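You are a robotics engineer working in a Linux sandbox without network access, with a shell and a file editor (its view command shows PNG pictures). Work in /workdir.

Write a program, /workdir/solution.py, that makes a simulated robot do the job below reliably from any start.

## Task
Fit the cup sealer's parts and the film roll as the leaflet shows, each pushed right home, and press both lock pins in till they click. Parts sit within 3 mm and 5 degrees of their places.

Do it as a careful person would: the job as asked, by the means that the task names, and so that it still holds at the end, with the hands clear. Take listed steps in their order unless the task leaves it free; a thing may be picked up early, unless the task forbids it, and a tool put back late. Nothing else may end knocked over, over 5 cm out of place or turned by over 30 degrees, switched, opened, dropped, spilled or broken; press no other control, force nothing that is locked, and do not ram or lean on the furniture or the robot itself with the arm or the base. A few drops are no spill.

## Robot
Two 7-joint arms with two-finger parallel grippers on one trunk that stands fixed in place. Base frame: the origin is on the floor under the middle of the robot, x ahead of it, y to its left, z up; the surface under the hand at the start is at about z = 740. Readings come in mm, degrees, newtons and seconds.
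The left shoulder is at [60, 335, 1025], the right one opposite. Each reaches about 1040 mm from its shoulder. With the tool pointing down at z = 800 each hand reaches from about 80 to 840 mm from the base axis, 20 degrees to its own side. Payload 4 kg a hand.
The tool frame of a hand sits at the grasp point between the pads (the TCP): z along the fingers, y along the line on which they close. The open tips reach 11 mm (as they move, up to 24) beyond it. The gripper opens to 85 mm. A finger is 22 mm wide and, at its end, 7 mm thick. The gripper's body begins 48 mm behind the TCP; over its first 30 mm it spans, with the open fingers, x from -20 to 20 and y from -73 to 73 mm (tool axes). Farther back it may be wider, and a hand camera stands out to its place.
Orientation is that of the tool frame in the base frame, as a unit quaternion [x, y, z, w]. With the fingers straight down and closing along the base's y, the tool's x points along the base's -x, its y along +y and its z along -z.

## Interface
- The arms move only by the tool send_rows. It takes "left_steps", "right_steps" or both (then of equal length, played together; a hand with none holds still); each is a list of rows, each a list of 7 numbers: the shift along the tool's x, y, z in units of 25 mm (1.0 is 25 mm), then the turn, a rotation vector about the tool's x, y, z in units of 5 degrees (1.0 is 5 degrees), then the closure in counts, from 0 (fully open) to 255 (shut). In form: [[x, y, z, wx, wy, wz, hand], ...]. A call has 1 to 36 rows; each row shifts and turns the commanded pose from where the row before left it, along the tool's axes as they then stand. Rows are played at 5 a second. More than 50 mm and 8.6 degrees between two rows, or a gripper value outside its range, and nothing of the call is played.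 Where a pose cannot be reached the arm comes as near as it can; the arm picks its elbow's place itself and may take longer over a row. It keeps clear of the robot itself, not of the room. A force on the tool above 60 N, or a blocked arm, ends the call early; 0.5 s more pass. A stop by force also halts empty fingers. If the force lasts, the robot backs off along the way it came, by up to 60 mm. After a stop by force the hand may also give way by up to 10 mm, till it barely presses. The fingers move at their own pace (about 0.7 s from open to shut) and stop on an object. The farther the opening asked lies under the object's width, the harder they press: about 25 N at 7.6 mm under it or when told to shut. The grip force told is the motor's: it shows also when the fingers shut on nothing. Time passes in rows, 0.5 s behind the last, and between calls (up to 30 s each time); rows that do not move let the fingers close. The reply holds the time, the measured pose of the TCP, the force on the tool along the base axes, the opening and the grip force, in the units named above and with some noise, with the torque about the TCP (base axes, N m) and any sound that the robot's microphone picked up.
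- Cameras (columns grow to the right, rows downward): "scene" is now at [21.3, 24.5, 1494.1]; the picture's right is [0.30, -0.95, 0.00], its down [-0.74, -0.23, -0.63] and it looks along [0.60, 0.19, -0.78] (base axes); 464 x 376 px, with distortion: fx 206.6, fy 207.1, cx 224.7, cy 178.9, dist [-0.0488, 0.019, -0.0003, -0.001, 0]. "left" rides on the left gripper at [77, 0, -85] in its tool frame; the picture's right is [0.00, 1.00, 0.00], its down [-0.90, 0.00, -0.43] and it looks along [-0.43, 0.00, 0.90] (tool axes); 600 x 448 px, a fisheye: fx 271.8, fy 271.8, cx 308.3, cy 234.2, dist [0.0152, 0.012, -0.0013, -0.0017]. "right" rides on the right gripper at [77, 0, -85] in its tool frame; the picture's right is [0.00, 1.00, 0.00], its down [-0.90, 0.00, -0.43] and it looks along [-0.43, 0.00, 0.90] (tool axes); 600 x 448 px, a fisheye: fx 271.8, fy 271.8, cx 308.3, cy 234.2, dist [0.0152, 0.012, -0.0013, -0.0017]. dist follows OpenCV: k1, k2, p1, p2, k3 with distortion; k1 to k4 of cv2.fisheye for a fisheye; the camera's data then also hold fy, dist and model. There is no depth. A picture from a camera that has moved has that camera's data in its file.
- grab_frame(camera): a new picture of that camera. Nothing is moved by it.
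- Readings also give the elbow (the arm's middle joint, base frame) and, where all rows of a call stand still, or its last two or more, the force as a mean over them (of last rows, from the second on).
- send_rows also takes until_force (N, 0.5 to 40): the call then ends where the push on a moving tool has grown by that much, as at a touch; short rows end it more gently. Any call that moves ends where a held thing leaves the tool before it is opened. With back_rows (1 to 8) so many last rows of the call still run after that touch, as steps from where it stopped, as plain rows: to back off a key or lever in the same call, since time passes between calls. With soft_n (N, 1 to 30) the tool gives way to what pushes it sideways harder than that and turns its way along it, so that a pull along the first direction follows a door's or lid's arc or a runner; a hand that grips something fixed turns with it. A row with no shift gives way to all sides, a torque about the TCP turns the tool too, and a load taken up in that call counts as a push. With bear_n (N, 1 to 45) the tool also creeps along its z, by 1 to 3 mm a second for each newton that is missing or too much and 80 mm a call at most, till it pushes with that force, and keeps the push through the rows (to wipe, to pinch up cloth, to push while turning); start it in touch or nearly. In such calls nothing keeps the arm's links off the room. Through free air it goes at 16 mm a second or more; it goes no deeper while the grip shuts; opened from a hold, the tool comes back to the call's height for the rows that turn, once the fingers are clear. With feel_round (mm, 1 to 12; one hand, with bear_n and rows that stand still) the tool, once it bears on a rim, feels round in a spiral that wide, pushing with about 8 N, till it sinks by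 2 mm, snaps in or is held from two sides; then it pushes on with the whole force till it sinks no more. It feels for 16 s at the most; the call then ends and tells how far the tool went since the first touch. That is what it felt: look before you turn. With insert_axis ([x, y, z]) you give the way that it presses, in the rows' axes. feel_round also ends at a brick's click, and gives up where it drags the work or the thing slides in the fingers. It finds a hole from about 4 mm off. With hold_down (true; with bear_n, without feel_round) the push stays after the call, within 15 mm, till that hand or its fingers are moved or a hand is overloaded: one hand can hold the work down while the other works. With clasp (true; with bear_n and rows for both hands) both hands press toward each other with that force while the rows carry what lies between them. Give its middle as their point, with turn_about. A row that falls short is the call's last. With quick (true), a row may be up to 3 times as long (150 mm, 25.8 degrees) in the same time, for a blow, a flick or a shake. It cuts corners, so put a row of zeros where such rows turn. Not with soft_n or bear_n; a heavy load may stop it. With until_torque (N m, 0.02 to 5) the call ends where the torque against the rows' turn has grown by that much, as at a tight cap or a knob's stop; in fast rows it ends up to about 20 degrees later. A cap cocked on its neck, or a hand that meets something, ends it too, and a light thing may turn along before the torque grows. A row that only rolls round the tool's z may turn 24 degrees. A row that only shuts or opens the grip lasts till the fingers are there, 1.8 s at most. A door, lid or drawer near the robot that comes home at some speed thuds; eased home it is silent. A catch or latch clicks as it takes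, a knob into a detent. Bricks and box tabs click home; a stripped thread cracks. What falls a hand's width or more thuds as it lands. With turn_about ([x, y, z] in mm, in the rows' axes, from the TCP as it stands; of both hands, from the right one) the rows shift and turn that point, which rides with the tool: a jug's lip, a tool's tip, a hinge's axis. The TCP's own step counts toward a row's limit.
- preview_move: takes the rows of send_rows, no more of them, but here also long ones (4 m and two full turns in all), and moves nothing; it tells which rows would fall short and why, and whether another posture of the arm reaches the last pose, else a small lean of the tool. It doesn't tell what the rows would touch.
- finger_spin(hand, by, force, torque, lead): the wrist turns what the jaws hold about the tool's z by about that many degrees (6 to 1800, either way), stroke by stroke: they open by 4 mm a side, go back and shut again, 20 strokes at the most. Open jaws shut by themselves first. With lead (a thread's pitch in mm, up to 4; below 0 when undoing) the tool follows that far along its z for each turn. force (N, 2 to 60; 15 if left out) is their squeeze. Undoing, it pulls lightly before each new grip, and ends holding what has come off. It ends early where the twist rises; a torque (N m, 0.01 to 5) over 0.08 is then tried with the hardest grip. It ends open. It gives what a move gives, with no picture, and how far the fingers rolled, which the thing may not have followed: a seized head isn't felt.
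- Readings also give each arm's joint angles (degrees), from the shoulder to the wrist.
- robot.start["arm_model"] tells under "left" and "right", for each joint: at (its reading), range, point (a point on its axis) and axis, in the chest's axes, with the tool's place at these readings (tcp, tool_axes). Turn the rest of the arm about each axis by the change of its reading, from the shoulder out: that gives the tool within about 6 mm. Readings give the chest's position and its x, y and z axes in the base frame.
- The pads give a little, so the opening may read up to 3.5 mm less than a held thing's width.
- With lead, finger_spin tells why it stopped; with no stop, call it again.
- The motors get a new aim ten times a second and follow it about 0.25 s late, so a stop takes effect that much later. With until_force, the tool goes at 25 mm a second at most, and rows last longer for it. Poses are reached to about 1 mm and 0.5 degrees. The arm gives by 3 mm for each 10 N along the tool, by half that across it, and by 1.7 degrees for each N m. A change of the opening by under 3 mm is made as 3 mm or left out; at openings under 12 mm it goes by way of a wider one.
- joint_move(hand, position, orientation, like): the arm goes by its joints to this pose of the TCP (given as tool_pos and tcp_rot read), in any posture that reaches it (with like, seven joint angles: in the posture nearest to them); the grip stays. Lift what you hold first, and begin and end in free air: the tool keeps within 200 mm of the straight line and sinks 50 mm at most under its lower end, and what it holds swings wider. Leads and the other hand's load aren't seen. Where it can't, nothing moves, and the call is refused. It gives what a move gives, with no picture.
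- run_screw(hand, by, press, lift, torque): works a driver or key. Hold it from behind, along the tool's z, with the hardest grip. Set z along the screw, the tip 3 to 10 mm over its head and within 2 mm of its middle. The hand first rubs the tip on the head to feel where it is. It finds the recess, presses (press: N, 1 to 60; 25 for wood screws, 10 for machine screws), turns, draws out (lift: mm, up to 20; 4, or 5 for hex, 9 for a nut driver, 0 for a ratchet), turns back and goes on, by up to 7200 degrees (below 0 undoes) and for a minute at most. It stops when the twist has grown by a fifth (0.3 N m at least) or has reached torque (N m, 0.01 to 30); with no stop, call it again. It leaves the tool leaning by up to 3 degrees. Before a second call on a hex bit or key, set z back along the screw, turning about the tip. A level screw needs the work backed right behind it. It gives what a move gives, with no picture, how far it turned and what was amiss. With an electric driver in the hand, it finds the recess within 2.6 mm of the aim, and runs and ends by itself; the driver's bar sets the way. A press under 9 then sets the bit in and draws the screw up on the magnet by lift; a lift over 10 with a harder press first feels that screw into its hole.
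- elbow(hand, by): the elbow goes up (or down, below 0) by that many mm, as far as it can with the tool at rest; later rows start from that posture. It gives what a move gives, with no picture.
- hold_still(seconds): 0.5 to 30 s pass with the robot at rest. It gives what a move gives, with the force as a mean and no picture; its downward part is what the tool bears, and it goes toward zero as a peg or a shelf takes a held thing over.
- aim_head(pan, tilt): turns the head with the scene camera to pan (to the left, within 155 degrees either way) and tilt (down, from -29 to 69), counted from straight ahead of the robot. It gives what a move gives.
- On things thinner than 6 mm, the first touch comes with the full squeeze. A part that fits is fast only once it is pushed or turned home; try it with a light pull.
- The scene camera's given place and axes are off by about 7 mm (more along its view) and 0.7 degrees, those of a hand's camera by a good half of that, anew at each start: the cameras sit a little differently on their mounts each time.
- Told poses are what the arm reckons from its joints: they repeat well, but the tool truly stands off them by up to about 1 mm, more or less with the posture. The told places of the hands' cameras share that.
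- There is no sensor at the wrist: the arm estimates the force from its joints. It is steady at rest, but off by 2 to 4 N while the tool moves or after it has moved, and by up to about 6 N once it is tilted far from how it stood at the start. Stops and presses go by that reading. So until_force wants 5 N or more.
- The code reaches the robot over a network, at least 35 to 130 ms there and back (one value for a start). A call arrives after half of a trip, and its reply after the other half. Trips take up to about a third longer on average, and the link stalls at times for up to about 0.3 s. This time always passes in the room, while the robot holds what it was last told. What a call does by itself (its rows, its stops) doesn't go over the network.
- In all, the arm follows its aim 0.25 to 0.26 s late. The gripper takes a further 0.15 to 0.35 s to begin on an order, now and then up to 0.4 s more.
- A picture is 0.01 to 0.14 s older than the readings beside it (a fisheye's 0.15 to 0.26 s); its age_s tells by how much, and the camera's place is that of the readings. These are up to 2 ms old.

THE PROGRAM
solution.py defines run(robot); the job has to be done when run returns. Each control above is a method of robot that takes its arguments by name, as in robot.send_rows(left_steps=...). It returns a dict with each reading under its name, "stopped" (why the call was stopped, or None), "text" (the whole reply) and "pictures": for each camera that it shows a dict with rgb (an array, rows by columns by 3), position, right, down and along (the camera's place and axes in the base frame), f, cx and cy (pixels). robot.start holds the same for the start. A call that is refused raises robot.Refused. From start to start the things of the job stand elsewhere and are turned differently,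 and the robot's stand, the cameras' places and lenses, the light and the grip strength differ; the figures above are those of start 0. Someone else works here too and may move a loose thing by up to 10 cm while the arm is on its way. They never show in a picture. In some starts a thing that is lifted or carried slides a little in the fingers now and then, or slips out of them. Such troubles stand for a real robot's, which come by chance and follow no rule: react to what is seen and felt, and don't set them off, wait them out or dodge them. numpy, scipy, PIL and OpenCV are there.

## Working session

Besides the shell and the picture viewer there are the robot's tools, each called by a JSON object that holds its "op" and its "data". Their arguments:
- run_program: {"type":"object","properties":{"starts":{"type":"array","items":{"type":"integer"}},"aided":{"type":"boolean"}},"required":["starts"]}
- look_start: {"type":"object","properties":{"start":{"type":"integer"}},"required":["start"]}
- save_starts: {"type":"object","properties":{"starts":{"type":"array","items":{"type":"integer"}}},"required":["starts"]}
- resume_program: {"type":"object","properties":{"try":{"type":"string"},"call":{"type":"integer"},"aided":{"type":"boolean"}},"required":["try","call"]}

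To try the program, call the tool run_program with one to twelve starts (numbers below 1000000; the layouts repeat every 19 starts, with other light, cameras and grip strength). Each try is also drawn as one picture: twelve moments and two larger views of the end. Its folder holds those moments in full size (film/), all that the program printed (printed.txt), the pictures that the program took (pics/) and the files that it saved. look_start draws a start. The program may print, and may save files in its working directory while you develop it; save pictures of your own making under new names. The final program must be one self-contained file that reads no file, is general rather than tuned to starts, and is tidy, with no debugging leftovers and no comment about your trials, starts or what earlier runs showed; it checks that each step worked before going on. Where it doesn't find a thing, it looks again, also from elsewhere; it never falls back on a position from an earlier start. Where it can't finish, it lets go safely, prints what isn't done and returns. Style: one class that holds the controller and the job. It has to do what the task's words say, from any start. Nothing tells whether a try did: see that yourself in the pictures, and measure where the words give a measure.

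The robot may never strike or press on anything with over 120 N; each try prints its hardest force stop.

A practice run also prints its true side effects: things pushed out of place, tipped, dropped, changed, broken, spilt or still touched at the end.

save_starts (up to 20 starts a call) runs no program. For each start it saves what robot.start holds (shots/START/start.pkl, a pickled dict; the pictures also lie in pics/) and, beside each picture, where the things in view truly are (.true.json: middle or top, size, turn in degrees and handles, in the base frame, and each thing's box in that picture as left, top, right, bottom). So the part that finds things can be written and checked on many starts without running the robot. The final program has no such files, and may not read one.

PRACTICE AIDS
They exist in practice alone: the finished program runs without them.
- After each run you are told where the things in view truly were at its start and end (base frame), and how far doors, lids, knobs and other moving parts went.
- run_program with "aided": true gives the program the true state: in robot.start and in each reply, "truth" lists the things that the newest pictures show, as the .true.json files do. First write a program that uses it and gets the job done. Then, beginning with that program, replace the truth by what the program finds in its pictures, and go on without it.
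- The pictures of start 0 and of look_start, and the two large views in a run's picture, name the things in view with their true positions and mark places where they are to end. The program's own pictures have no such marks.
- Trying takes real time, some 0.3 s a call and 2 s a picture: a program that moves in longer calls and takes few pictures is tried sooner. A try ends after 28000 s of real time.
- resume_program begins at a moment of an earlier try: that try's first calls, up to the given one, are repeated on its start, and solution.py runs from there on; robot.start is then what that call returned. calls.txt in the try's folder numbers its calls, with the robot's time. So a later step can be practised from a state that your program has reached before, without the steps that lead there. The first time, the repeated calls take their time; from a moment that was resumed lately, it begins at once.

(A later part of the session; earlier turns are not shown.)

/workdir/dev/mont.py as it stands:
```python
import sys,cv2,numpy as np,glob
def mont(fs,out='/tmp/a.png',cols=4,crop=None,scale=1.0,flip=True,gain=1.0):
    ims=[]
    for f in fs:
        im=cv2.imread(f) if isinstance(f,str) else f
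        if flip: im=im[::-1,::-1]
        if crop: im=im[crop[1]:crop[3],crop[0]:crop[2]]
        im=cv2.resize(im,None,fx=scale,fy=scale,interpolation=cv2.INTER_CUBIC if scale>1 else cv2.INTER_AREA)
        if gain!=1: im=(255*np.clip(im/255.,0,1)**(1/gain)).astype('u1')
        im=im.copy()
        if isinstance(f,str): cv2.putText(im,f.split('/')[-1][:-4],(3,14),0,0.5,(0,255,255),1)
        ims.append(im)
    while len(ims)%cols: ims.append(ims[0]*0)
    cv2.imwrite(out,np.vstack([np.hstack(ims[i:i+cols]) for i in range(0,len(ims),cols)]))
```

```bash
cd /workdir/dev; cat p6_fit.py d_common.py fake.py off.py
```

```text
    # ---- keeping track of things

    def track(self, thing, views, before):
        """Measures a loose thing anew and gives how clearly the last picture shows it.

        If that is much less clearly than before, the thing counts as missing."""
        floor = lowest(thing.kind, thing.pose)
        tries = [(self.refine(thing, views, (14, 8, 5, 3, 2), floor - level, 0.5, 0.2), 0.015 * abs(floor - level))
                 for level in (TABLE_Z, TABLE_Z + TRAY_FLOOR)] + [(self.refine(thing, views, (14, 8, 5, 3, 2), 0, 2, 2), 0.15)]
        T, fit = max(tries, key=lambda one: agreement(one[0][1]) - one[1])[0]
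        if agreement(fit, -1) < max(0.28, 0.5 * before) and fit.points[-1] > 12:
            self.forget(thing)
            raise RuntimeError(f"the {thing.kind} is no longer where it was seen")
        thing.pose = T
        return agreement(fit, -1)

    def forget(self, thing):
        self.loose = [other for other in self.loose if other is not thing]

    def track_sealer(self, views):
        """Measures the sealer anew, for pushes may shift it; gives its pose as these pictures' arm reckons it."""
        def fit_with(sigma, reaches):
            sights = [Sight(v, SEALER, lambda x, v=v: (self.eye(v), self.sealer @ twist(x)), self.machine()[1:] + load)
                      for v, load in views]
            return fit_outlines(sights, sigma, reaches)

        fit = fit_with((0.6, 0.6, 0.4, 0.05, 0.05, 0.12), (6, 4, 3, 2))
        if agreement(fit) < 0.5:
            shifted = fit_with((8, 8, 0.4, 0.05, 0.05, 2), (24, 16, 10, 6, 3, 2))
            fit = shifted if agreement(shifted) > agreement(fit) + 0.22 else fit
        seen = self.sealer @ twist(fit.x)
        self.sealer = self.sealer @ twist(fit.x * (1, 1, 0, 0, 0, 1))
        return seen

    def track_held(self, hand, view):
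        return False

    # ---- planning a step

    def pick_paths(self, thing, grasp):
        """The tool's ways down to a thing for each of its turns, and the room that the hand has on them."""
        ends = np.array([thing.pose @ turn(Z, spin) @ grasp.pose for spin in SPINS[thing.kind]])
        paths = np.array([shift(z=z) @ ends for z in (100, 70, 40, 20, 0)]).swapaxes(0, 1)
        floor = lowest(thing.kind, thing.pose)
        room = np.minimum(self.tool_room(finger_balls(grasp.opening), paths, self.bodies(thing), floor - 12),
                          self.tool_room(BODY_BALLS, paths, self.bodies())).min(1)
        return paths, np.where(self.tool_room(finger_balls(grasp.width), ends, [], floor) > 0, room, -1)

    def fit_paths(self, step, way, short, grip, opening, part=None):
        """The tool's ways to a part's place and off it again for each of its turns, and the room on them."""
        end = way[-1] + step.out * (short - step.out @ way[-1])
        corners = [pose(offset) for offset in (*way, end, end + LIFT_OFF * step.home[:3, 2])]
        places = self.sealer @ np.array(corners[:1] + [T for A, B in zip(corners, corners[1:]) for T in line(A, B, 30)]) @ step.home
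        paths = np.array([places @ turn(Z, spin) @ grip for spin in FIT_SPINS[step.kind]])
        bodies = self.bodies(part)
        beside = bodies[:-len(self.machine(part))]
        room = np.full(len(paths), self.tool_room(balls_of(PARTS[step.kind]), places, beside, 0).min())
        for k in range(len(places) - 1, -1, -1):
            left = room > 5
            room[left] = np.min([room[left], self.tool_room(BODY_BALLS, paths[left, k], bodies),
                                 self.tool_room(finger_balls(opening), paths[left, k], bodies) + 3], 0)
        return paths, room

    def best_of(self, hand, groups):
        """For groups of paths with their room: each group's best path as its cost, its index and its posture."""
        paths, room = (np.concatenate(a) for a in zip(*groups))
        free = room > 5
        q, cost = np.zeros((len(paths), 7)), np.full(len(paths), np.inf)
        q[free], cost[free] = self.postures_for(hand, paths[free])
        cost = (cost + 3 * np.maximum(16 - room, 0)).reshape(len(groups), -1)
        return [(c.min(), c.argmin(), qs[c.argmin()]) for c, qs in zip(cost, q.reshape(len(groups), -1, 7))]

    def plans(self, step):
        """The ways in which a hand can pick one of the loose parts for a step and then fit it, best first."""
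        things, grasps = [thing for thing in self.loose if thing.kind == step.kind], GRASPS[step.kind]
        picks, found = [], []
        for thing in things:
            paths = [self.pick_paths(thing, grasp) for grasp in grasps]
            picks += [(i, Plan(grasps[i].cost + cost, thing, hand, grasps[i], SPINS[step.kind][k], q))
                      for hand in HANDS for i, (cost, k, q) in enumerate(self.best_of(hand, paths)) if np.isfinite(cost)]
        for way, short, extra in approaches(step):
            paths = {i: self.fit_paths(step, way, short, grasps[i].pose, slack_grip(grasps[i]), things[0] if len(things) == 1 else None)
                     for i in {i for i, _ in picks}}
            for hand in {plan.hand for _, plan in picks}:
                tried = sorted({i for i, plan in picks if plan.hand == hand})
                costs = {i: best[0] + extra for i, best in zip(tried, self.best_of(hand, [paths[i] for i in tried]))}
                found += [plan._replace(cost=plan.cost + costs[i]) for i, plan in picks
                          if plan.hand == hand and np.isfinite(costs[i])]
            if found and min(plan.cost for plan in found) < 90:
                break
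        return sorted(found, key=lambda plan: plan.cost)

    # ---- handling a part

    def pick(self, plan):
        """Goes down to a loose part, watching it on the way, grips it and lifts it."""
        thing, hand, grasp = plan.thing, plan.hand, plan.grasp
        self.park(HANDS[hand == "left"])
        self.set_grip(hand, grasp.opening)
        if not self.travel(hand, plan.posture):
            raise RuntimeError(f"the {hand} hand finds no way to the {thing.kind}")
        above, views, clear = self.tool(hand), [], 0
        try:
            for height in (45, 14, 0):
                views.append(self.picture(hand))
                clear = self.track(thing, views[-2:], clear)
                goal = thing.pose @ turn(Z, plan.spin) @ grasp.pose
                change = untwist(inverse(above) @ shift(z=100) @ goal)
                if np.linalg.norm(change[:3]) > 14 or np.linalg.norm(change[3:]) > 8:
                    raise RuntimeError(f"the {thing.kind} stands otherwise than planned for")
                self.settle_at(hand, shift(z=height) @ goal)
            self.set_grip(hand, 0)
            self.forget(thing)
            if not max(grasp.width - 4, 0.5 * grasp.width) < self.opening(hand) < grasp.width + 4:
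                self.set_grip(hand, grasp.opening)
                raise RuntimeError(f"the fingers did not close on the {thing.kind} as they should")
            self.held[hand] = SimpleNamespace(kind=thing.kind, width=self.opening(hand), grasp=grasp, pose=inverse(grasp.pose),
                                              origin=thing.pose @ turn(Z, plan.spin), posture=plan.posture)
            self.held[hand].first_view = self.picture(hand)
        finally:
            self.nudge(hand, 40 * Z, 8)
            self.nudge(hand, Z * max(above[2, 3] - self.tool(hand)[2, 3], 0), 15)
        self.track_held(hand, self.picture(hand))

    def let_go(self, hand, away):
        held, self.held[hand] = self.held[hand], None
        self.set_grip(hand, slack_grip(held.grasp))
        self.nudge(hand, LIFT_OFF * away, 5)

    def put_back(self, hand):
        """Sets the held part down where it was taken from."""
        held = self.held[hand]
        if not self.travel(hand, held.posture):
            raise RuntimeError(f"the {hand} hand finds no way to put the {held.kind} back")
        above, goal = self.tool(hand), held.origin @ inverse(held.pose)
        self.settle_at(hand, shift(z=45) @ goal)
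        self.press(hand, goal, Z, -8, 2, 6)
        self.loose.append(SimpleNamespace(kind=held.kind, pose=self.tool(hand) @ held.pose))
        self.let_go(hand, Z)
        self.glide(hand, above, 12)

    def place(self, hand, step):
        """Brings the held part before its place, lines it up by sight, slides it on and lets go.

        Tells whether it was felt to come home."""
        held, options = self.held[hand], []
        for way, short, extra in approaches(step):
            cost, i, q = self.best_of(hand, [self.fit_paths(step, way, short, inverse(held.pose), slack_grip(held.grasp))])[0]
            options.append((cost + extra, way, short, FIT_SPINS[step.kind][i], q))
        for cost, way, short, spin, posture in sorted(options, key=lambda option: option[0]):
            if np.isfinite(cost) and self.travel(hand, posture):
                break
        else:
            raise RuntimeError(f"the {hand} hand finds no way to the place of the {step.name}")
        sealer, views, trail = self.sealer, [], [self.tool(hand)]
        free = way[:-1] if step.kind == "pan" else way

        def goal(offset):
            return sealer @ pose(offset) @ step.home @ turn(Z, spin) @ inverse(held.pose)

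        try:
            for offset in (*free[1:], free[-1]):
                view = self.picture(hand)
                if self.track_held(hand, view):
                    raise RuntimeError(f"the {held.kind} has slid in the fingers")
                views.append((view, [(PARTS[held.kind], self.tool(hand) @ held.pose)]))
                sealer = self.track_sealer(views[-2:])
                self.settle_at(hand, goal(offset))
                trail.append(self.tool(hand))
            home, out = goal((0, 0, 0)), sealer[:3, :3] @ step.out
            if step.kind == "pan":
                self.enter(hand, goal(way[-1] * (1, 1, 0)), Z, RAIL_Z - BASE_Z)
                self.press(hand, goal(way[-1] * (1, 1, 0)), Z, -4, 1, 5)
                self.nudge(hand, 0.7 * Z)
            else:
                self.enter(hand, home, out, step.travel)
            felt = self.slide_home(hand, step, home, out, short)
            left = max(self.short_of(hand, home, out), 0) * (not felt)
            if left > step.travel - 8 and step.kind != "pan":
                raise RuntimeError(f"the {step.kind} sticks on its way in")
            self.fitted[step.name] = SimpleNamespace(kind=step.kind, pose=pose(left * step.out) @ step.home)
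            self.let_go(hand, sealer[:3, :3] @ step.home[:3, 2])
            trail = trail[:1]
            return felt
        finally:
            for T in trail[::-1]:
                self.glide(hand, T, 12)

    def short_of(self, hand, home, out):
        return (self.tool(hand)[:3, 3] - home[:3, 3]) @ out

    def press(self, hand, home, out, short, pace, limit):
        """Moves against the way out till the tool is so far short of home; tells whether a force stopped it first."""
        left = self.short_of(hand, home, out) - short
        return left > 0.5 and bool(self.nudge(hand, -left * out, pace, until_force=limit))

    def enter(self, hand, home, out, rim):
        """Gets the held part past the rim that lies so far short of home, feeling round on it if need be."""
        if all(self.press(hand, home, out, rim - 7, pace, 6) and self.short_of(hand, home, out) > rim - 5 for pace in (1.5, 1)):
            axis = (-out @ self.tool(hand)[:3, :3]).tolist()
            self.play(hand, [self.tool(hand)] * 3, bear_n=7, feel_round=2.5 if self.held[hand].kind == "pin" else 4, insert_axis=axis)
            stuck = self.short_of(hand, home, out) > rim - 5
            self.nudge(hand, 2.5 * out)
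            if stuck:
                raise RuntimeError(f"the {self.held[hand].kind} does not find its way in")

    def slide_home(self, hand, step, home, out, short=0):
        """Drives a part on till it is so far short of its place; with none, tells whether it was felt to stop there."""
        firm = PIN_PUSH if step.kind == "pin" else SLIDE_PUSH
        for pace in (4, 2, 2):
            if not self.press(hand, home, out, max(short, 6), pace, firm):
                break
        if short or self.short_of(hand, home, out) > 9:
            return False
        for _ in range(2):
            stopped = self.press(hand, home, out, -4 - firm / 3, 1.3, firm)
            if not stopped or self.short_of(hand, home, out) < 2.5:
                return stopped and self.short_of(hand, home, out) > -4
        return False

    def push(self, step):
        """Pushes a part home with the finger tips; tells whether it was felt home, or None if no hand gets at it."""
        part, pushes, options = self.fitted[step.name], PUSHES[step.kind], []
        start = step.out * ((part.pose - step.home)[:3, 3] @ step.out + 30)
        paths = [self.fit_paths(step, [start], 0, push.pose, push.opening, part) for push in pushes]
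        for hand in HANDS:
            options += [(cost + push.cost + 30 * (self.tool(hand)[2, 3] > HIGH - 20), hand, push, FIT_SPINS[step.kind][i], q)
                        for push, (cost, i, q) in zip(pushes, self.best_of(hand, paths)) if np.isfinite(cost)]
        for _, hand, push, spin, posture in sorted(options, key=lambda option: option[0])[:3]:
            self.park(HANDS[hand == "left"])
            self.set_grip(hand, push.opening)
            if self.travel(hand, posture):
                break
        else:
            return None
        before, sealer = self.tool(hand), self.track_sealer([(self.picture(hand), [])])
        home, out = sealer @ step.home @ turn(Z, spin) @ push.pose, sealer[:3, :3] @ step.out
        try:
            self.settle_at(hand, pose(sealer[:3, :3] @ start) @ home)
            felt, left = self.slide_home(hand, step, home, out), self.short_of(hand, home, out)
            part.pose = pose(max(left, 0) * (not felt) * step.out) @ step.home
            if left <= -4:
                del self.fitted[step.name]
                raise RuntimeError(f"the {step.kind} is not on the sealer")
            return felt
        finally:
            self.glide(hand, before, 10)

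    # ---- the job

    def seat(self, step, felt):
        """Sees to it that a part is right home; one on a shaft may have followed the fingers as they let go."""
        if felt and (step.kind in ("pan", "ring", "pin")):
            return
        pushed = self.push(step)
        if not (felt if pushed is None else pushed):
            raise RuntimeError("it is not right home")

    def complete(self, step):
        """Does a step, taking it up again after troubles; tells whether it is done."""
        tried, setbacks = [], 0
        for _ in range(8):
            try:
                hand, felt = next((hand for hand in HANDS if self.held[hand]), None), False
                if hand and setbacks > 1:
                    self.put_back(hand)
                    hand = None
                if step.name not in self.fitted:
                    if hand is None:
                        self.look_for_missing([], OVERVIEWS)
< truncated lines 272-285 >
...return False

    def run(self):
        to_do = list(STEPS)
        try:
            self.survey()
            while to_do and self.complete(to_do[0]):
                to_do.pop(0)
            for hand in HANDS:
                if self.held[hand]:
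                    self.put_back(hand)
            for hand in HANDS:
                self.park(hand)
        except RuntimeError as trouble:
            print(trouble)
        print("Not done: " + ", ".join(step.name for step in to_do) if to_do else "All parts are fitted.")


def run(robot):
    SealerAssembly(robot).run()


import time, pickle, os, traceback
_LOG=open('log.txt','a',buffering=1)
_print=print
def print(*a,**k): _print(*a,**k,file=_LOG)
np.set_printoptions(precision=2, suppress=True, linewidth=200)
KIND={'cup sealer':'sealer','drip pan':'pan','cup ring':'ring','guide roller':'roller','inner reel disc':'inner disc','sealing film roll':'roll','outer reel disc':'outer disc','take-up spool':'spool','lock pin':'pin'}
def true_things(now):
    tr=now.get('truth') or []; tr=tr['things'] if isinstance(tr,dict) else tr; out=[]
    for t in tr:
        if t['name'] not in KIND: continue
        c=t['centre']; T=pose((c[0],c[1],t['foot_top_z'][0]))@turn(Z,t['yaw'])
        if t['tilt']>45: T=pose(c)@turn(Z,t['yaw']-90)@turn(Y,90)@shift(0,0,-22.5)
        out.append(SimpleNamespace(kind=KIND[t['name']],pose=T))
    return out
MID={'pan':(0,0,9),'ring':(0,0,11),'roller':(0,0,67.5),'inner disc':(0,0,37.5),'roll':(0,0,65),'outer disc':(0,0,21.5),'spool':(0,0,76.5),'pin':(0,0,22.5)}
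class Counting:
    def __init__(s,robot,n=0): s.r=robot; s.n=n; s.start=robot.start; s.Refused=robot.Refused; s.t=0
    def __getattr__(s,name):
        f=getattr(s.r,name)
        def g(**k):
            s.n+=1; t=time.time()
            try: return f(**k)
            except s.Refused as e: print('   REFUSED',name,e); raise
            finally: s.t+=time.time()-t
        return g
_fit=fit_outlines; FITS=[]
def fit_outlines(sights,sigma,reaches=(10,6,3,2),start=None):
    f=_fit(sights,sigma,reaches,start); FITS.append(f); del FITS[:-60]; return f
def fs(f): return f'{f.x} {agreement(f):.2f}/{f.points.sum()}'
PICNO={}
def freeze(o):
    if isinstance(o,View) and id(o.rgb) in PICNO: o=o._replace(rgb=PICNO[id(o.rgb)][0])
    if isinstance(o,tuple) and hasattr(o,'_fields'): return ('__nt',type(o).__name__,[freeze(a) for a in o])
    if isinstance(o,SimpleNamespace): return ('__ns',freeze(o.__dict__))
    if isinstance(o,(list,tuple)): return type(o)(freeze(a) for a in o)
    if isinstance(o,dict): return {k:freeze(a) for k,a in o.items()}
    return o
def thaw(o):
    if isinstance(o,tuple) and len(o) and isinstance(o[0],str) and o[0]=='__nt': return globals()[o[1]](*[thaw(a) for a in o[2]])
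    if isinstance(o,tuple) and len(o) and isinstance(o[0],str) and o[0]=='__ns': return SimpleNamespace(**thaw(o[1]))
    if isinstance(o,(list,tuple)): return type(o)(thaw(a) for a in o)
    if isinstance(o,dict): return {k:thaw(a) for k,a in o.items()}
    return o
class Dev(SealerAssembly):
    def __init__(s,robot,state=None):
        s.npic=0
        if state:
            s.__dict__.update(thaw(pickle.load(open(state,'rb')))); s.robot=Counting(robot,s.robot); s.now=robot.start; s.npic=0
        else: super().__init__(Counting(robot))
        s.t0=time.time(); s.quiet=False
    def log(s,*a): print(f'[{s.robot.n} {s.now["clock"]:.0f}s]',*a)
    def state(s):
        d={k:v for k,v in s.__dict__.items() if k not in('now','first_views')}; d['robot']=s.robot.n; return d
    def save(s,name):
        pickle.dump(freeze(s.state()),open(f'state_{name}.pkl','wb')); s.log('SAVED',name,f'real {time.time()-s.t0:.0f}s robot {s.robot.t:.0f}s')
    def rec(s,name,*args):
        d=s.state(); d['now']={k:v for k,v in s.now.items() if k not in('pictures','text','arm_model')}
        with open('trace.pkl','ab') as f: pickle.dump(freeze((name,d,args)),f)
    def view_at(s,c,taken):
        v=super().view_at(c,taken); PICNO[id(v.rgb)]=((c,np.asarray(taken['position']).round(1).tolist(),s.npic),v.rgb); s.npic+=1; return v
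    def call(s,control,**k):
        try: return super().call(control,**k)
        finally:
            r=s.now['stopped']; h=k.get('hand') or ('left' if 'left_steps' in k else 'right')
            extra={a:b for a,b in s.now.items() if not a.startswith(('left','right','chest','head','stopped')) and a not in('text','pictures','clock','stopped','truth') and b}
            if r or extra or 'bear_n' in k or k.get('until_force',9)!=9:
                rows=np.array(k.get(h+'_steps',[[0]*7])); F=s.force(h)@(s.sealer[:3,:3] if s.sealer is not None else np.eye(3))
                s.log('   ',control[:4],h[0],f'{np.linalg.norm(rows[:,:3].sum(0))*25:.1f}mm',{a[:7]:b for a,b in k.items() if 'steps' not in a and a not in('like','position','orientation','hand','insert_axis')},'F',F.round(1),'at',carry(inverse(s.sealer),s.tool(h)[:3,3]).round(1) if s.sealer is not None else '',f'o {s.opening(h):.1f}','STOP '+str(r)[11:80].replace('the force on the tool changed by as much as was asked','')[:50] if r else '',extra or '')
    def set_grip(s,h,o):
        super().set_grip(h,o)
        if o==0: s.log('  grip',h,s.opening(h),s.now[h+'_grasp_force'])
    def find_sealer(s,views):
        s.rec('find_sealer',views); super().find_sealer(views)
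    def fit_mounts(s,views,T):
        if len(views)>6: s.rec('fit_mounts',views,T)
        r=super().fit_mounts(views,T); f=FITS[-1]; s.log('mounts',len(views),f'{r[2]:.2f}',untwist(r[0])[[0,1,2,5]],*((f.x[6:12],f.x[12:],(f.hits/(f.points+1))) if len(views)>6 else ())); return r
    def find_parts(s,views,*a):
        s.rec('find_parts',views); n=len(s.loose); t=time.time(); super().find_parts(views,*a)
        s.log('found',' | '.join(f'{t.kind} {t.pose[:3,3].round().astype(int)}{"" if t.pose[2,2]>.9 else " LYING"} {t.clear:.2f}' for t in s.loose[n:]),'missing',s.missing(),f'{time.time()-t:.0f}s','leaflet',[untwist(T)[[0,1,5]] for o,T in s.fixtures])
    def track(s,thing,views,before):
        s.rec('track',thing,views); was=thing.pose
        try: return super().track(thing,views,before)
        finally: s.log('  track',thing.kind,(thing.pose-was)[:3,3].round(1),'at',thing.pose[:3,3].round(1),*[f'{agreement(f):.2f}' for f in FITS[-3:]],FITS[-1].points,'err',s.err(thing.kind,thing.pose))
    def err(s,kind,T,R=np.eye(3)):
        tr=s.now.get('truth') or []; tr=tr['things'] if isinstance(tr,dict) else tr
        c=carry(T,MID[kind]); tt=[t for t in tr if KIND.get(t['name'])==kind]
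        if not tt: return ''
        t=min(tt,key=lambda t:np.linalg.norm(t['centre']-c)); return f"{((t['centre']-c)@R).round(1)} {t['tilt']-angle(T[:3,2],Z):.0f}"
    def track_sealer(s,views):
        s.rec('track_sealer',views); FITS.clear(); r=super().track_sealer(views); s.log('  sealer',*[f'{f.x[[0,1,2,5]].round(1)} {agreement(f):.2f}/{f.points.sum()}' for f in FITS]); return r
    def track_held(s,h,view):
        s.rec('track_held',h,view); r=super().track_held(h,view); s.log('  held','SLID' if r else '','true-est',s.err(s.held[h].kind,s.tool(h)@s.held[h].pose,s.tool(h)[:3,:3])); return r
    def enter(s,h,home,out,rim):
        s.log('  enter rim',rim,'left %.1f'%s.short_of(h,home,out)); super().enter(h,home,out,rim)
    def slide_home(s,h,step,home,out,short=0):
        r=super().slide_home(h,step,home,out,short); s.log('  slid',step.name,'short',short,'left %.1f'%s.short_of(h,home,out),'felt',r); return r
    def push(s,step):
        s.log('  PUSH',step.name); r=super().push(step); s.log('  pushed',r); return r
    def put_back(s,h):
        s.log('  PUT BACK'); super().put_back(h)
    def plans(s,step):
        t=time.time(); o=super().plans(step)
        if o: p=o[0]; g=p.grasp.pose; s.log(f'PLAN {step.name} {p.hand} cost {p.cost:.0f} tilt {angle(g[:3,2],-Z):.0f} w {p.grasp.width} cam {"up" if g[2,0]>0.01 else "dn"} n={len(o)} {time.time()-t:.1f}s')
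        return o
    def route(s,h,goal,*a):
        t=time.time(); w=super().route(h,goal,*a)
        if w is None or time.time()-t>3: s.log('  route',h,w and len(w),s.room(h,np.array([s.joints(h),goal])),f'{time.time()-t:.1f}s')
        return w
    def complete(s,step):
        s.save([a.name for a in STEPS].index(step.name)); r=super().complete(step); s.log('DONE' if r else 'FAILED',step.name); return r
def run(robot):
    d=Dev(robot)
    try: d.run()
    except Exception: print(traceback.format_exc()); _print(traceback.format_exc()[-300:])
    _print(''.join(l for l in open('log.txt') if not l.startswith('[') or 'FAILED' in l)[:700])
# kinematic stand-in for the robot: tests the planning only
import json,pickle,sys,time
exec(''.join(open(f'/workdir/dev/{f}.py').read() for f in ('p1_geom','p2_vis','p3_models','p4_job','p5_find','p6_fit','d_common')))
from off import truth,leaflet
print=_print
np.set_printoptions(precision=1,suppress=True,linewidth=170)
class Fake:
    class Refused(Exception): pass
    def __init__(s,n):
        s.start=dict(pickle.load(open(f'/workdir/shots/{n}/start.pkl','rb'))); s.st=dict(s.start); chest=pose(s.st['chest position'],np.transpose(s.st['chest axes']))
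        s.arms={h:arm_from(s.st['arm_model'][h],chest) for h in HANDS}; s.job=None; s.worst=99
    def setq(s,h,q):
        T=joint_frames(s.arms[h],q)[2][0]; s.st[h+'_joint angles']=q.tolist(); s.st[h+'_tool_pos']=T[:3,3].tolist(); s.st[h+'_tcp_rot']=Rotation.from_matrix(T[:3,:3]).as_quat().tolist()
    def joint_move(s,hand,position,orientation,like):
        s.st['stopped']=None; s.st['clock']+=0.6+np.abs(np.array(like)-s.st[hand+'_joint angles']).max()/17; s.setq(hand,np.array(like)); return dict(s.st)
    def hold_still(s,seconds): s.st['stopped']=None; s.st['clock']+=seconds+.5; return dict(s.st)
    def aim_head(s,**k): return dict(s.st)
    def send_rows(s,**k):
        s.st['stopped']='touch' if k.get('until_force') in(8,28) and np.linalg.norm((k.get('left_steps') or k['right_steps'])[0][:3])*25<1.31 else None
        if s.st['stopped']:
            for h in HANDS:
                if h+'_steps' in k: k[h+'_steps']=k[h+'_steps'][:4]
        for h in HANDS:
            if h+'_steps' in k:
                q=np.array([s.st[h+'_joint angles']]); T=joint_frames(s.arms[h],q)[2][0]
                for r in k[h+'_steps']:
                    assert np.linalg.norm(r[:3])<=2 and np.linalg.norm(r[3:6])<=(1.72 if np.abs(r[:5]).max()>1e-6 else 4.8),r
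                    T=T@twist(np.array(r[:6])*(25,25,25,5,5,5)); q,m=follow(s.arms[h],q,T[None],3); s.st['clock']+=.2
                    if m[0]>2 or slack(s.arms[h],q)[0]<-5: print('   !! row',m,slack(s.arms[h],q))
                s.setq(h,q[0]); s.st['clock']+=.6; o=85.4*(1-r[6]/255)
                s.st[h+'_opening']=s.width if r[6]==255 and s.width else o
        return dict(s.st)
    width=0
if __name__=='__main__':
  class F(Dev):
    def picture(s,c): s.call('hold_still',seconds=.5); s.pics+=1; return 1
    pics=0
    def save(s,n): pass
    def find_sealer(s,v): s.sealer=[T for k,T in tr if k=='sealer'][0]
    def find(s,*a): return [SimpleNamespace(pose=leaflet(n))]
    def find_parts(s,v): s.loose=[SimpleNamespace(kind=k,pose=T) for k,T in tr if k!='sealer']; print(' surveyed',len(v),s.pics,s.now['clock'])
    def fit_mounts(s,v,T): return T,s.mounts,1
    def track(s,t,v,b): return 1
    def track_held(s,h,v): pass
    def track_sealer(s,v): return s.sealer
    def call(s,c,**k): return SealerAssembly.call(s,c,**k)
    def set_grip(s,h,o): SealerAssembly.set_grip(s,h,o)
    def enter(s,*a): return SealerAssembly.enter(s,*a)
    def slide_home(s,*a): return SealerAssembly.slide_home(s,*a)
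    def pick(s,p):
        s.robot.r.width=p.grasp.width; e=untwist(inverse(joint_frames(s.arms[p.hand],p.posture)[2][0])@shift(z=100)@p.thing.pose@turn(Z,p.spin)@p.grasp.pose)
        if np.abs(e).max()>1: print("ERR",e,p.posture)
        super().pick(p)
    def push(s,step):
        s.robot.r.width=0; r=SealerAssembly.push(s,step)
        if not r: print('    PUSH',step.name,r)
        return r
    def seat(s,step,felt): return super().seat(step,felt and len(sys.argv)>0 and not os.environ.get('PUSH'))
    def log(s,*a):
        if a[0]!='DONE': Dev.log(s,*a)
  for n in map(int,sys.argv[1:]):
    print('layout',n); tr=truth(n); d=F(Fake(n))
    try: d.run()
    except RuntimeError as e: print('CRASH',e)
    print('clock',d.now['clock'],'calls',d.robot.n,'pics',d.pics)
import json,pickle,sys,time
exec(''.join(open(f'/workdir/dev/{f}.py').read() for f in ('p1_geom','p2_vis','p3_models','p4_job','p5_find','p6_fit')))
np.set_printoptions(precision=1,suppress=True,linewidth=170)
KIND={'cup sealer':'sealer','drip pan':'pan','cup ring':'ring','guide roller':'roller','inner reel disc':'inner disc','sealing film roll':'roll','outer reel disc':'outer disc','take-up spool':'spool','lock pin':'pin'}
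def truth(s):
    seen={}
    for c in ['scene','left','right']:
        for t in json.load(open(f'/workdir/shots/{s}/pics/000_{c}.true.json'))['things']: seen[(t['name'],tuple(t['centre']))]=t
    out=[]
    for t in seen.values():
        if t['name'] not in KIND: continue
        c=t['centre']; T=pose((c[0],c[1],t['foot_top_z'][0]))@turn(Z,t['yaw'])
        if t['tilt']>45: T=pose(c)@turn(Z,t['yaw']-90)@turn(Y,90)@shift(0,0,-22.5)
        out.append((KIND[t['name']],T))
    return out
LEAF={0:(658,495,0),1:(664,388,0),2:(786,480,0),3:(709,446,0),4:(700,453,0),5:(657,445,0),6:(814,495,1),7:(682,444,-1),8:(676,360,1),10:(690,444,-5),11:(752,463,-5),17:(726,392,3)}
def leaflet(s):
    r=min([T for k,T in truth(s) if k=='roller'],key=lambda T:T[1,3]); x,y,a=LEAF.get(s,(r[0,3]+150,r[1,3]+675,0))
    return pose((x,y,740))@turn(Z,a)@shift(-67)@turn(Y,27)
def world(s):
    st=pickle.load(open(f'/workdir/shots/{s}/start.pkl','rb')); j=SealerAssembly(SimpleNamespace(start=dict(st))); tr=truth(s)
    j.sealer=[T for k,T in tr if k=='sealer'][0]; j.loose=[SimpleNamespace(kind=k,pose=T) for k,T in tr if k!='sealer']
    j.fixtures=[(LEAFLET,leaflet(s))]
    return j
if __name__=='__main__':
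  for s in map(int,sys.argv[1:]):
    j=world(s); print('layout',s,j.sealer[:2,3],np.degrees(np.arctan2(j.sealer[1,0],j.sealer[0,0])).round())
    for h,sd in zip(HANDS,(1,-1)):
        q,c=j.postures_for(h,np.array([aimed((330,sd*560,1215),-Z,heading(a)) for a in range(0,360,45)])[:,None]); j.parked[h]=j.now[h+'_joint angles']=q[c.argmin()]
    for step in STEPS:
        t0=time.time(); ths=[t for t in j.loose if t.kind==step.kind]; o=j.plans(step)
        if not o: print('  ',step.name,'NONE'); th=(ths or [None])[0]
        else:
            p=o[0]; th=p.thing; g=p.grasp.pose
            print(f'   {step.name:20s} {p.hand:5s} cost {p.cost:3.0f} tilt {angle(g[:3,2],-Z):2.0f} w {p.grasp.width:2.0f} cam {"up" if g[2,0]>0.01 else "dn"} n={sum(a.hand=="left" for a in o)},{sum(a.hand=="right" for a in o)} {time.time()-t0:.1f}s')
        j.loose=[t for t in j.loose if t is not th]; j.fitted[step.name]=SimpleNamespace(kind=step.kind,pose=step.home)
```

```bash
cd /workdir/dev; cat p2_vis.py tr.py mk.sh
```

```text
# ---------------------------------------------------------------- cameras and outline fitting

# A picture with the camera's told pose and its lens; balls stand for the parts of the robot that may block it.
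View = namedtuple("View", "camera rgb pose focal middle dist fisheye balls")


def view_of(camera, picture, balls, tcp=None):
    """A hand's camera is placed from that hand's TCP, so that both share the arm's errors."""
    axes = Rotation.from_matrix(np.column_stack([picture[k] for k in ("right", "down", "along")])).as_matrix()
    at = picture["position"] if tcp is None else tcp - axes @ inverse(CAMERA_MOUNT)[:3, 3]
    rgb = np.asarray(picture["rgb"], np.float32)
    grey = rgb.mean(2)
    neutral = rgb[(grey > np.percentile(grey, 40)) & (np.ptp(rgb, axis=2) < 0.35 * grey + 1)]
    cast = np.median(neutral / (neutral.mean(1, keepdims=True) + 1e-3), 0) if len(neutral) > 100 else 1
    return View(camera, (rgb / cast).astype(np.float32), pose(at, axes),
                np.array([picture["f"], picture.get("fy", picture["f"])]), np.array([picture["cx"], picture["cy"]]),
                np.array(picture["dist"], float), picture["model"] == "fisheye", balls)


def bend(view, t):
    """The lens's radial stretch at an angle (fisheye) or a tangent t from its axis."""
    k = view.dist if view.fisheye else (view.dist[0], view.dist[1], view.dist[4], 0)
    t = t * t
    return 1 + t * (k[0] + t * (k[1] + t * (k[2] + t * k[3])))


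def project(view, points):
    """Pixels of points in the camera's frame."""
    r = np.hypot(points[..., 0], points[..., 1]) + 1e-9
    t = np.minimum(np.arctan2(r, points[..., 2]), 1.4)
    t = t if view.fisheye else np.tan(t)
    return points[..., :2] * (t * bend(view, t) / r)[..., None] * view.focal + view.middle


def rays(view, pixels):
    """Directions of pixels in the camera's frame."""
    flat = (np.asarray(pixels, float) - view.middle) / view.focal
    t = r = np.linalg.norm(flat, axis=-1, keepdims=True) + 1e-9
    for _ in range(8):
        t = r / bend(view, t)
    t = t if view.fisheye else np.arctan(t)
    return np.concatenate([flat / r * np.sin(t), np.cos(t)], -1)


def in_picture(view, pixels, border=4):
    size = np.array(view.rgb.shape[1::-1])
    inside = ((pixels > border) & (pixels < size - 1 - border)).all(-1)
    if view.fisheye:
        inside &= np.linalg.norm((pixels - view.middle) / view.focal, axis=-1) < 1.08 - border / view.focal[0]
    return inside


def sample(image, pixels):
    flat = np.resize(pixels.astype(np.float32), (pixels.size // 2000 + 1, 1000, 2))
    got = cv2.remap(image, flat, None, cv2.INTER_LINEAR, borderMode=cv2.BORDER_REPLICATE)
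    return got.reshape((-1,) + image.shape[2:])[:pixels.size // 2].reshape(pixels.shape[:-1] + image.shape[2:])


def blocked(solids, eye, points):
    """Which points the solids hide from the eye."""
    way = points - eye
    way = np.where(np.abs(way) < 1e-9, 1e-9, way)
    hit = np.zeros(len(points), bool)
    for s in solids:
        start, half = eye - s.middle, s.half - 0.3 * s.blunt
        t0, t1 = (-half - start) / way, (half - start) / way
        enter, leave = np.maximum(np.minimum(t0, t1).max(1), 0), np.minimum(np.maximum(t0, t1).min(1), 1)
        i = np.flatnonzero(enter < leave)
        if s.axis is None or not len(i):
            hit[i] = True
            continue
        flat = [(s.axis + 1) % 3, (s.axis + 2) % 3]
        o, d = start[flat], way[i][:, flat]
        dd = (d * d).sum(1)
        nearest = -(d @ o) / dd
        off = o @ o - nearest ** 2 * dd
        outer, inner = (np.sqrt(np.maximum(r * r - off, 0) / dd) for r in (s.half[flat[0]], s.bore))
        enter, leave = np.maximum(enter[i], nearest - outer), np.minimum(leave[i], nearest + outer)
        hit[i] |= (enter < leave) & ((enter < nearest - inner) | (leave > nearest + inner))
    return hit


def behind_balls(balls, eye, points):
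    way = points - eye
    length = np.linalg.norm(way, axis=1, keepdims=True)
    to = balls[:, :3] - eye
    along = np.clip(way / length @ to.T, 0, length)
    return ((to * to).sum(1) - 2 * along * (way / length @ to.T) + along ** 2 < balls[:, 3] ** 2).any(1)


def solid_outline(s, eye, spacing):
    """Stretches of a solid's outline as the eye sees it: points, tangents, outward ways, and if it is a crease."""
    def spread(half):
        n = int(2 * half / spacing)
        return ((np.arange(n) + 0.5) / max(n, 1) * 2 - 1)[:, None] * half

    axes, to_eye = np.eye(3), eye - s.middle
    if s.axis is None:
        facing = np.sign(to_eye) * (np.abs(to_eye) > s.half - s.blunt)
        for a, i, j in ((a, i, j) for a in range(3) for i in (-1, 1) for j in (-1, 1)):
            b, c = (a + 1) % 3, (a + 2) % 3
            if (facing[b] == i) != (facing[c] == j):
                corner = (axes[b] * i + axes[c] * j) * (s.half - s.blunt)
                out = unit(cross(axes[a], to_eye - corner))
                out = out * np.sign(out @ (axes[b] * i + axes[c] * j))
                yield corner + out * s.blunt + spread(s.half[a] - s.blunt - 1) * axes[a], axes[a], out, False
        return
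    axis, radius = axes[s.axis], s.half[(s.axis + 1) % 3]
    across = to_eye - axis * to_eye[s.axis] + 1e-6 * axes[(s.axis + 1) % 3]
    u, v = unit(across), cross(axis, unit(across))
    for r, side in ((radius, 1), (s.bore, -1))[:1 + (s.bore > 0)]:
        around = spread(np.pi * r) / r
        spoke = np.cos(around) * u + np.sin(around) * v
        for end in (-1, 1):
            at = spoke * r + axis * end * s.half[s.axis]
            wall, cap = side * ((to_eye - at) * spoke).sum(1) > 0, end * to_eye[s.axis] > s.half[s.axis]
            out = unit(cross(cross(axis, spoke), to_eye - at))
            out = out * np.sign((out * (side * spoke + end * axis)).sum(1, keepdims=True))
            for keep, crease in ((wall != cap, side < 0), (wall & cap & s.creases, True)):
                if s.creases or not crease or s.tint == PALE:
                    yield at[keep], cross(axis, spoke[keep]), out[keep], crease and s.tint != PALE
    share = radius / np.linalg.norm(across)
    for side in (-1, 1) if share < 1 else ():
        out = share * u + side * np.sqrt(1 - share ** 2) * v
        yield out * radius + spread(s.half[s.axis]) * axis, axis, out, False


def outline(view, eye_pose, solids, T, others=(), spacing=5.0):
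    """The visible outline of a body at the pose T, about every so many pixels.

    Gives the points in the body's frame, their pixels, their outward ways in the picture, tints and solids."""
    into_eye = inverse(eye_pose) @ T
    eye = inverse(into_eye)[:3, 3]
    parts = []
    for i, s in enumerate(solids):
        step = max(spacing * np.linalg.norm(eye - s.middle) / view.focal[0], 1.0)
        for at, tangent, out, crease in solid_outline(s, eye, step) if s.tint else ():
            parts.append(np.hstack([np.broadcast_to(c, (len(at), np.shape(c)[-1]))
                                    for c in (at + s.middle, tangent, out, ANY if crease else s.tint, [i])]))
    rows = np.vstack(parts + [np.zeros((0, 13))])
    rows = rows[in_picture(view, project(view, carry(into_eye, rows[:, :3])))]
    rows = rows[~blocked(solids, eye, rows[:, :3] + 0.6 * rows[:, 6:9] + 0.6 * unit(eye - rows[:, :3]))]
    for other, place in others:
        local = inverse(place) @ T
        near = rows[:, :3] + 4 * unit(eye - rows[:, :3])
        rows = rows[~blocked(other, carry(local, eye), carry(local, near))]
    rows = rows[~behind_balls(view.balls, view.pose[:3, 3], carry(view.pose @ into_eye, rows[:, :3]))]
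    pixels, along, out = (project(view, carry(into_eye, rows[:, :3] + 0.2 * d)) for d in (0, rows[:, 3:6], rows[:, 6:9]))
    normal = unit((along - pixels)[:, ::-1] * (1, -1))
    normal *= np.sign((normal * (out - pixels)).sum(1, keepdims=True))
    return rows[:, :3], pixels, normal, rows[:, 9:12], rows[:, 12].astype(int)


def edge_offsets(view, pixels, normal, tint, reach):
    """How far along its normal the edge of each outline point lies in the picture, and how clear it is."""
    if not len(pixels):
        return np.zeros(0), np.zeros(0)
    steps = np.arange(-np.ceil(reach) - 2, np.ceil(reach) + 2.1, 0.5)
    spots = pixels[:, None] + steps[:, None] * normal[:, None]
    profile = np.mean([sample(view.rgb, spots + side * normal[:, None, ::-1] * (1, -1)) for side in (-1.5, 0, 1.5)], 0)
    profile = (profile / 255) ** 1.8  # lenses blur the light itself, so edges are placed in linear light
    slope = -2 * ndimage.gaussian_filter1d(profile, 1.6, axis=1, order=1, mode="nearest")
    score = np.where(tint.any(1)[:, None], (slope * tint[:, None]).sum(2), np.linalg.norm(slope, axis=2) * 0.6)
    light = ndimage.uniform_filter1d(profile.mean(2), 9, axis=1, mode="nearest") + 0.03
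    before, at, after = score[:, :-2], score[:, 1:-1], score[:, 2:]
    clear = at / light[:, 1:-1]
    peaks = (at >= before) & (at > after) & (np.abs(steps[1:-1]) <= reach)
    worth = np.where(peaks, np.sqrt(np.maximum(clear, 0)) * np.exp(-0.7 * (steps[1:-1] / reach) ** 2), 0)
    row, best = np.arange(len(pixels)), worth.argmax(1)
    before, at, after = before[row, best], at[row, best], after[row, best]
    offset = steps[1:-1][best] + 0.25 * (before - after) / np.minimum(before - 2 * at + after, -1e-9)
    return offset, np.where(worth[row, best] > 0, np.clip((clear[row, best] - 0.022) / 0.045, 0, 1), 0)


# One body in one picture: place(x) gives the poses of the camera and of the body for the unknowns x.
Sight = namedtuple("Sight", "view solids place others")
Fit = namedtuple("Fit", "x hits points")


def fit_outlines(sights, sigma, reaches=(10, 6, 3, 2), start=None):
    """Finds the unknowns, expected within sigma of zero, that lay the outlines on the pictures' edges.

    Also tells for each sight how many outline points then lie on edges, and how many there are."""
    sigma = np.asarray(sigma, float)
    x = np.zeros(len(sigma)) if start is None else np.array(start, float)
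    for reach in reaches:
        found = []
        for s in sights:
            points, pixels, normal, tint, _ = outline(s.view, s.place(x)[0], s.solids, s.place(x)[1], s.others)
            offset, clear = edge_offsets(s.view, pixels, normal, tint, reach)
            found.append((points, pixels + offset[:, None] * normal, normal, clear))

        def misses(v):
            return np.concatenate([((project(s.view, carry(inverse(eye) @ T, points)) - goal) * normal).sum(1)
                                   for s, (points, goal, normal, _) in zip(sights, found) for eye, T in [s.place(v)]])

        miss, clear = misses(x), np.concatenate([f[3] for f in found])
        J = np.column_stack([(misses(x + d) - miss) / 0.01 for d in 0.01 * np.eye(len(x))])
        step = np.zeros(len(x))
        for scale in np.geomspace(reach / 2, max(reach / 8, 0.4), 8):
            weight = clear / (1 + ((miss + J @ step) / scale) ** 2) ** 2 / max(scale, 1.0) ** 2
            normal_matrix = J.T @ (J * weight[:, None]) + np.diag(sigma ** -2)
            step = -np.linalg.solve(normal_matrix, J.T @ (weight * miss) + x / sigma ** 2)
        x = x + step
    good = np.split((np.abs(miss + J @ step) < 1.0) & (clear > 0.3), np.cumsum([len(f[0]) for f in found])[:-1])
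    return Fit(x, np.array([g.sum() for g in good]), np.array([len(g) for g in good]))


def agreement(fit, sights=slice(None)):
    """The share of the outline that lies on edges; a short outline counts for less."""
    return fit.hits[sights].sum() / (fit.points[sights].sum() + 4)


# ---------------------------------------------------------------- searching the table

HUES = {RED: (0, 14), ORANGE: (22, 12), YELLOW: (48, 13), BLUE: (225, 25)}


def colour_mask(view, tint):
    """Where the picture shows a tint, or nearly."""
    hue, saturation, value = cv2.split(cv2.cvtColor(cv2.GaussianBlur(view.rgb, (0, 0), 0.7), cv2.COLOR_RGB2HSV))
    if tint == DARK:
        mask = value < 0.55 * np.percentile(value, 85)
    else:
        mask = (np.abs((hue - HUES[tint][0] + 180) % 360 - 180) < HUES[tint][1]) & (saturation > 0.3) & (value > 25)
    return cv2.dilate(mask.astype(np.float32), np.ones((5, 5)))


def edge_field(view, tint, blur):
    """The ways out of a tint across the picture's edges, as pairs of numbers; for ANY with their angles doubled."""
    smooth = cv2.GaussianBlur(view.rgb, (0, 0), 0.8)
    down, right = np.gradient(smooth, axis=(0, 1))
    slope = (right + 1j * down) / (cv2.blur(smooth.mean(2), (7, 7)) + 25)[..., None]
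    way = -slope @ np.array(tint) if any(tint) else (slope ** 2).mean(2)
    size = np.abs(way) if any(tint) else np.sqrt(np.abs(way))
    way = way / (np.abs(way) + 1e-12) * np.clip((size - 0.008) / 0.025, 0, 1)
    return cv2.GaussianBlur(np.dstack([way.real, way.imag]).astype(np.float32), (0, 0), blur)


def scan(views, eyes, solids, badge, attitudes, places, step):
    """Tries a body in each attitude at the places (n, 3), a grid of that step; gives its likely poses, best first.

    With a badge, a tint and a point of the body, only places are tried where that point shows the tint."""
    into_eyes, needed = [inverse(eye) for eye in eyes], min(2, len(views))
    if badge:
        tint, mark = badge
        attitudes = [pose(-carry(T, mark) * (1, 1, 0)) @ T for T in attitudes]
        shown = np.zeros(len(places))
        for view, into_eye in zip(views, into_eyes):
            marks = places + carry(attitudes[0], mark)
            pixels = project(view, carry(into_eye, marks))
            i = np.flatnonzero((sample(colour_mask(view, tint), pixels) > 0.5) & in_picture(view, pixels))
            shown[i] += ~behind_balls(view.balls, view.pose[:3, 3], marks[i])
        places = places[shown >= (needed if tint == DARK else 1)]
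    fields = [{tint: edge_field(view, tint, max(0.5 * step * view.focal[0] / (eye[2, 3] - TABLE_Z), 0.8))
               for tint in {s.tint for s in solids if s.tint} | {ANY}} for view, eye in zip(views, eyes)]
    cells, member = np.unique(np.round(places[:, :2] / (80 if len(attitudes) == 1 else 240)), axis=0, return_inverse=True)
    found = []
    for near, attitude in ((places[member.ravel() == i], T) for i in range(len(cells)) for T in attitudes):
        total, seen = np.zeros(len(near)), 0
        for view, eye, into_eye, field in zip(views, eyes, into_eyes, fields):
            points, _, normal, tints, _ = outline(view._replace(balls=view.balls[:0]), eye, solids,
                                                  pose(near.mean(0)) @ attitude, (), 3.0)
            if len(points) < 8:
                continue
            few, seen = np.linspace(0, len(points) - 1, min(len(points), 60)).astype(int), seen + 1
            pixels = project(view, carry(into_eye, near[:, None] + carry(attitude, points[few])))
            for tint, image in field.items():
                own = (tints[few] == tint).all(1)
                way = (normal[few][own] @ (1, 1j)) ** (1 if any(tint) else 2)
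                total += (sample(image, pixels[:, own]) * np.column_stack([way.real, way.imag])).sum((1, 2)) / len(few)
        found += [(total[i] / max(seen, needed), pose(near[i]) @ attitude) for i in np.argsort(-total)[:4]]
    return [T for _, T in sorted(found, key=lambda entry: -entry[0])]


def distinct(poses, count, distance, degrees):
    """The first poses that differ from those before them by a distance or a turn."""
    kept = []
    for T in poses:
        steps = [untwist(inverse(K) @ T) for K in kept]
        if all(np.linalg.norm(v[:3]) > distance or np.linalg.norm(v[3:]) > degrees for v in steps):
            kept.append(T)
        if len(kept) == count:
            break
    return kept


def grid(x, y, z, step):
    return np.array([(a, b, z) for a in np.arange(*x, step) for b in np.arange(*y, step)])


def rib_turn(views, eyes, T):
    """By how many degrees the inner disc's ribs, whose tops are lighter than the gaps, are turned from T."""
    angles = np.arange(-30, 30)
    spots = np.array([[heading(a + rib) * r + 75 * Z for rib in range(0, 360, 60) for r in (19, 22, 25, 28)] for a in angles])
    spots, light = carry(T, spots), np.zeros(len(angles))
    for view, eye in zip(views, eyes):
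        pixels = project(view, carry(inverse(eye), spots))
        seen = in_picture(view, pixels) & ~behind_balls(view.balls, view.pose[:3, 3], spots.reshape(-1, 3)).reshape(60, -1)
        grey = np.log(sample(view.rgb.mean(2), pixels) + 8)[:, seen.all(0)]
        if grey.size:
            grey = np.clip(grey - np.median(grey), -0.5, 0.3)
            light += grey.sum(1) * ((eye[:3, 3] - T[:3, 3]) @ T[:3, 2] > 100) / np.linalg.norm(eye[:3, 3] - T[:3, 3])
    return angles[ndimage.gaussian_filter1d(light, 3, mode="wrap").argmax()]
# offline loader for trace.pkl of a run
import json,pickle,sys,time,glob,os
os.chdir('/tmp')
exec(''.join(open(f'/workdir/dev/{f}.py').read() for f in ('p1_geom','p2_vis','p3_models','p4_job','p5_find','p6_fit','d_common')))
print=_print
np.set_printoptions(precision=1,suppress=True,linewidth=170)
sys.path.insert(0,'/workdir/dev')
from mont import mont
_P={}
def pics(run):
    if run not in _P:
        _P[run]=[(f[:-5]+'.png',json.load(open(f))) for f in sorted(glob.glob(f'/workdir/runs/{run}/pics/*.json')) if 'true' not in f]
    return _P[run]
def fill(run,o):
    if isinstance(o,View):
        if isinstance(o.rgb,tuple):
            c,p,n=o.rgb
            cand=[(abs(i-n),f,j) for i,(f,j) in enumerate(pics(run)) if f.endswith(c+'.png') and np.abs(np.array(j['position'])-p).max()<0.11]
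            _,f,j=min(cand,key=lambda a:a[0]); j=dict(j,rgb=cv2.imread(f)[...,::-1],model='fisheye' if o.fisheye else 'x',dist=o.dist)
            v=rigid(o._replace(rgb=view_of(c,j,o.balls).rgb)); NAMES[id(v.rgb)]=(os.path.basename(f),v.rgb); return v
        return o
    if isinstance(o,(list,tuple)) and not hasattr(o,'_fields'): return type(o)(fill(run,a) for a in o)
    return o
NAMES={}; ALPHA=[0.0]
def rigid(v):
    if v.camera=='scene': return v
    b=v.balls[np.abs(v.balls[:,3]-19)<1e-6]; b=b[:3] if v.camera=='left' else b[-3:]
    R=v.pose[:3,:3]@CAMERA_MOUNT[:3,:3].T; at=b[:,:3].mean(0)+R@(CAMERA_MOUNT[:3,3]+(0,0,66)); assert np.linalg.norm(at-v.pose[:3,3])<4,(at,v.pose)
    return v._replace(pose=pose(at+ALPHA[0]*(v.pose[:3,3]-at),v.pose[:3,:3]))
def trace(run):
    out=[]
    with open(f'/workdir/runs/{run}/trace.pkl','rb') as f:
        while True:
            try: out.append(pickle.load(f))
            except EOFError: return out
def entry(run,e):
    name,d,args=thaw(e); j=SealerAssembly.__new__(SealerAssembly); j.unseen=[]; j.__dict__.update(d); return name,j,fill(run,args)
def truths(j):
    tr=j.now.get('truth') or []; return tr['things'] if isinstance(tr,dict) else tr
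def draw(view,eye,items,scale=2,gain=1.3):
    im=(255*np.clip(view.rgb/255,0,1)**(1/gain)).astype('u1')[...,::-1]; im=cv2.resize(im,None,fx=scale,fy=scale,interpolation=cv2.INTER_CUBIC)
    for solids,T,others,col in items:
        _,px,n,tint,_=outline(view,eye,solids,T,others)
        for p in px: cv2.circle(im,tuple(int(round(a)) for a in ((p+.5)*scale-.5)*8),8,col,-1,cv2.LINE_AA,3)
    return im
#!/bin/bash
cd /workdir/dev; cat p1_geom.py p2_vis.py p3_models.py p4_job.py p5_find.py p6_fit.py "$@" > ../solution.py; python -m py_compile ../solution.py && rm -rf ../__pycache__
```

```bash
cd /workdir/dev; sed -n 255,304p p6_fit.py
```

```text
            return
        pushed = self.push(step)
        if not (felt if pushed is None else pushed):
            raise RuntimeError("it is not right home")

    def complete(self, step):
        """Does a step, taking it up again after troubles; tells whether it is done."""
        tried, setbacks = [], 0
        for _ in range(8):
            try:
                hand, felt = next((hand for hand in HANDS if self.held[hand]), None), False
                if hand and setbacks > 1:
                    self.put_back(hand)
                    hand = None
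                if step.name not in self.fitted:
                    if hand is None:
                        self.look_for_missing([], OVERVIEWS)
                        plans = self.plans(step)
                        if not plans:
                            raise RuntimeError("no hand finds a way to pick it and fit it")
                        plan = min(plans, key=lambda p: p.cost + 15 * tried.count((p.hand, id(p.grasp))))
                        hand, setbacks = plan.hand, 0
                        tried.append((hand, id(plan.grasp)))
                        self.pick(plan)
                    setbacks += 1
                    felt = self.place(hand, step)
                self.seat(step, felt)
                return True
            except RuntimeError as trouble:
                print(f"{step.name}: {trouble}")
        return False

    def run(self):
        to_do = list(STEPS)
        try:
            self.survey()
            while to_do and self.complete(to_do[0]):
                to_do.pop(0)
            for hand in HANDS:
                if self.held[hand]:
                    self.put_back(hand)
            for hand in HANDS:
                self.park(hand)
        except RuntimeError as trouble:
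            print(trouble)
        print("Not done: " + ", ".join(step.name for step in to_do) if to_do else "All parts are fitted.")


def run(robot):
    SealerAssembly(robot).run()
```

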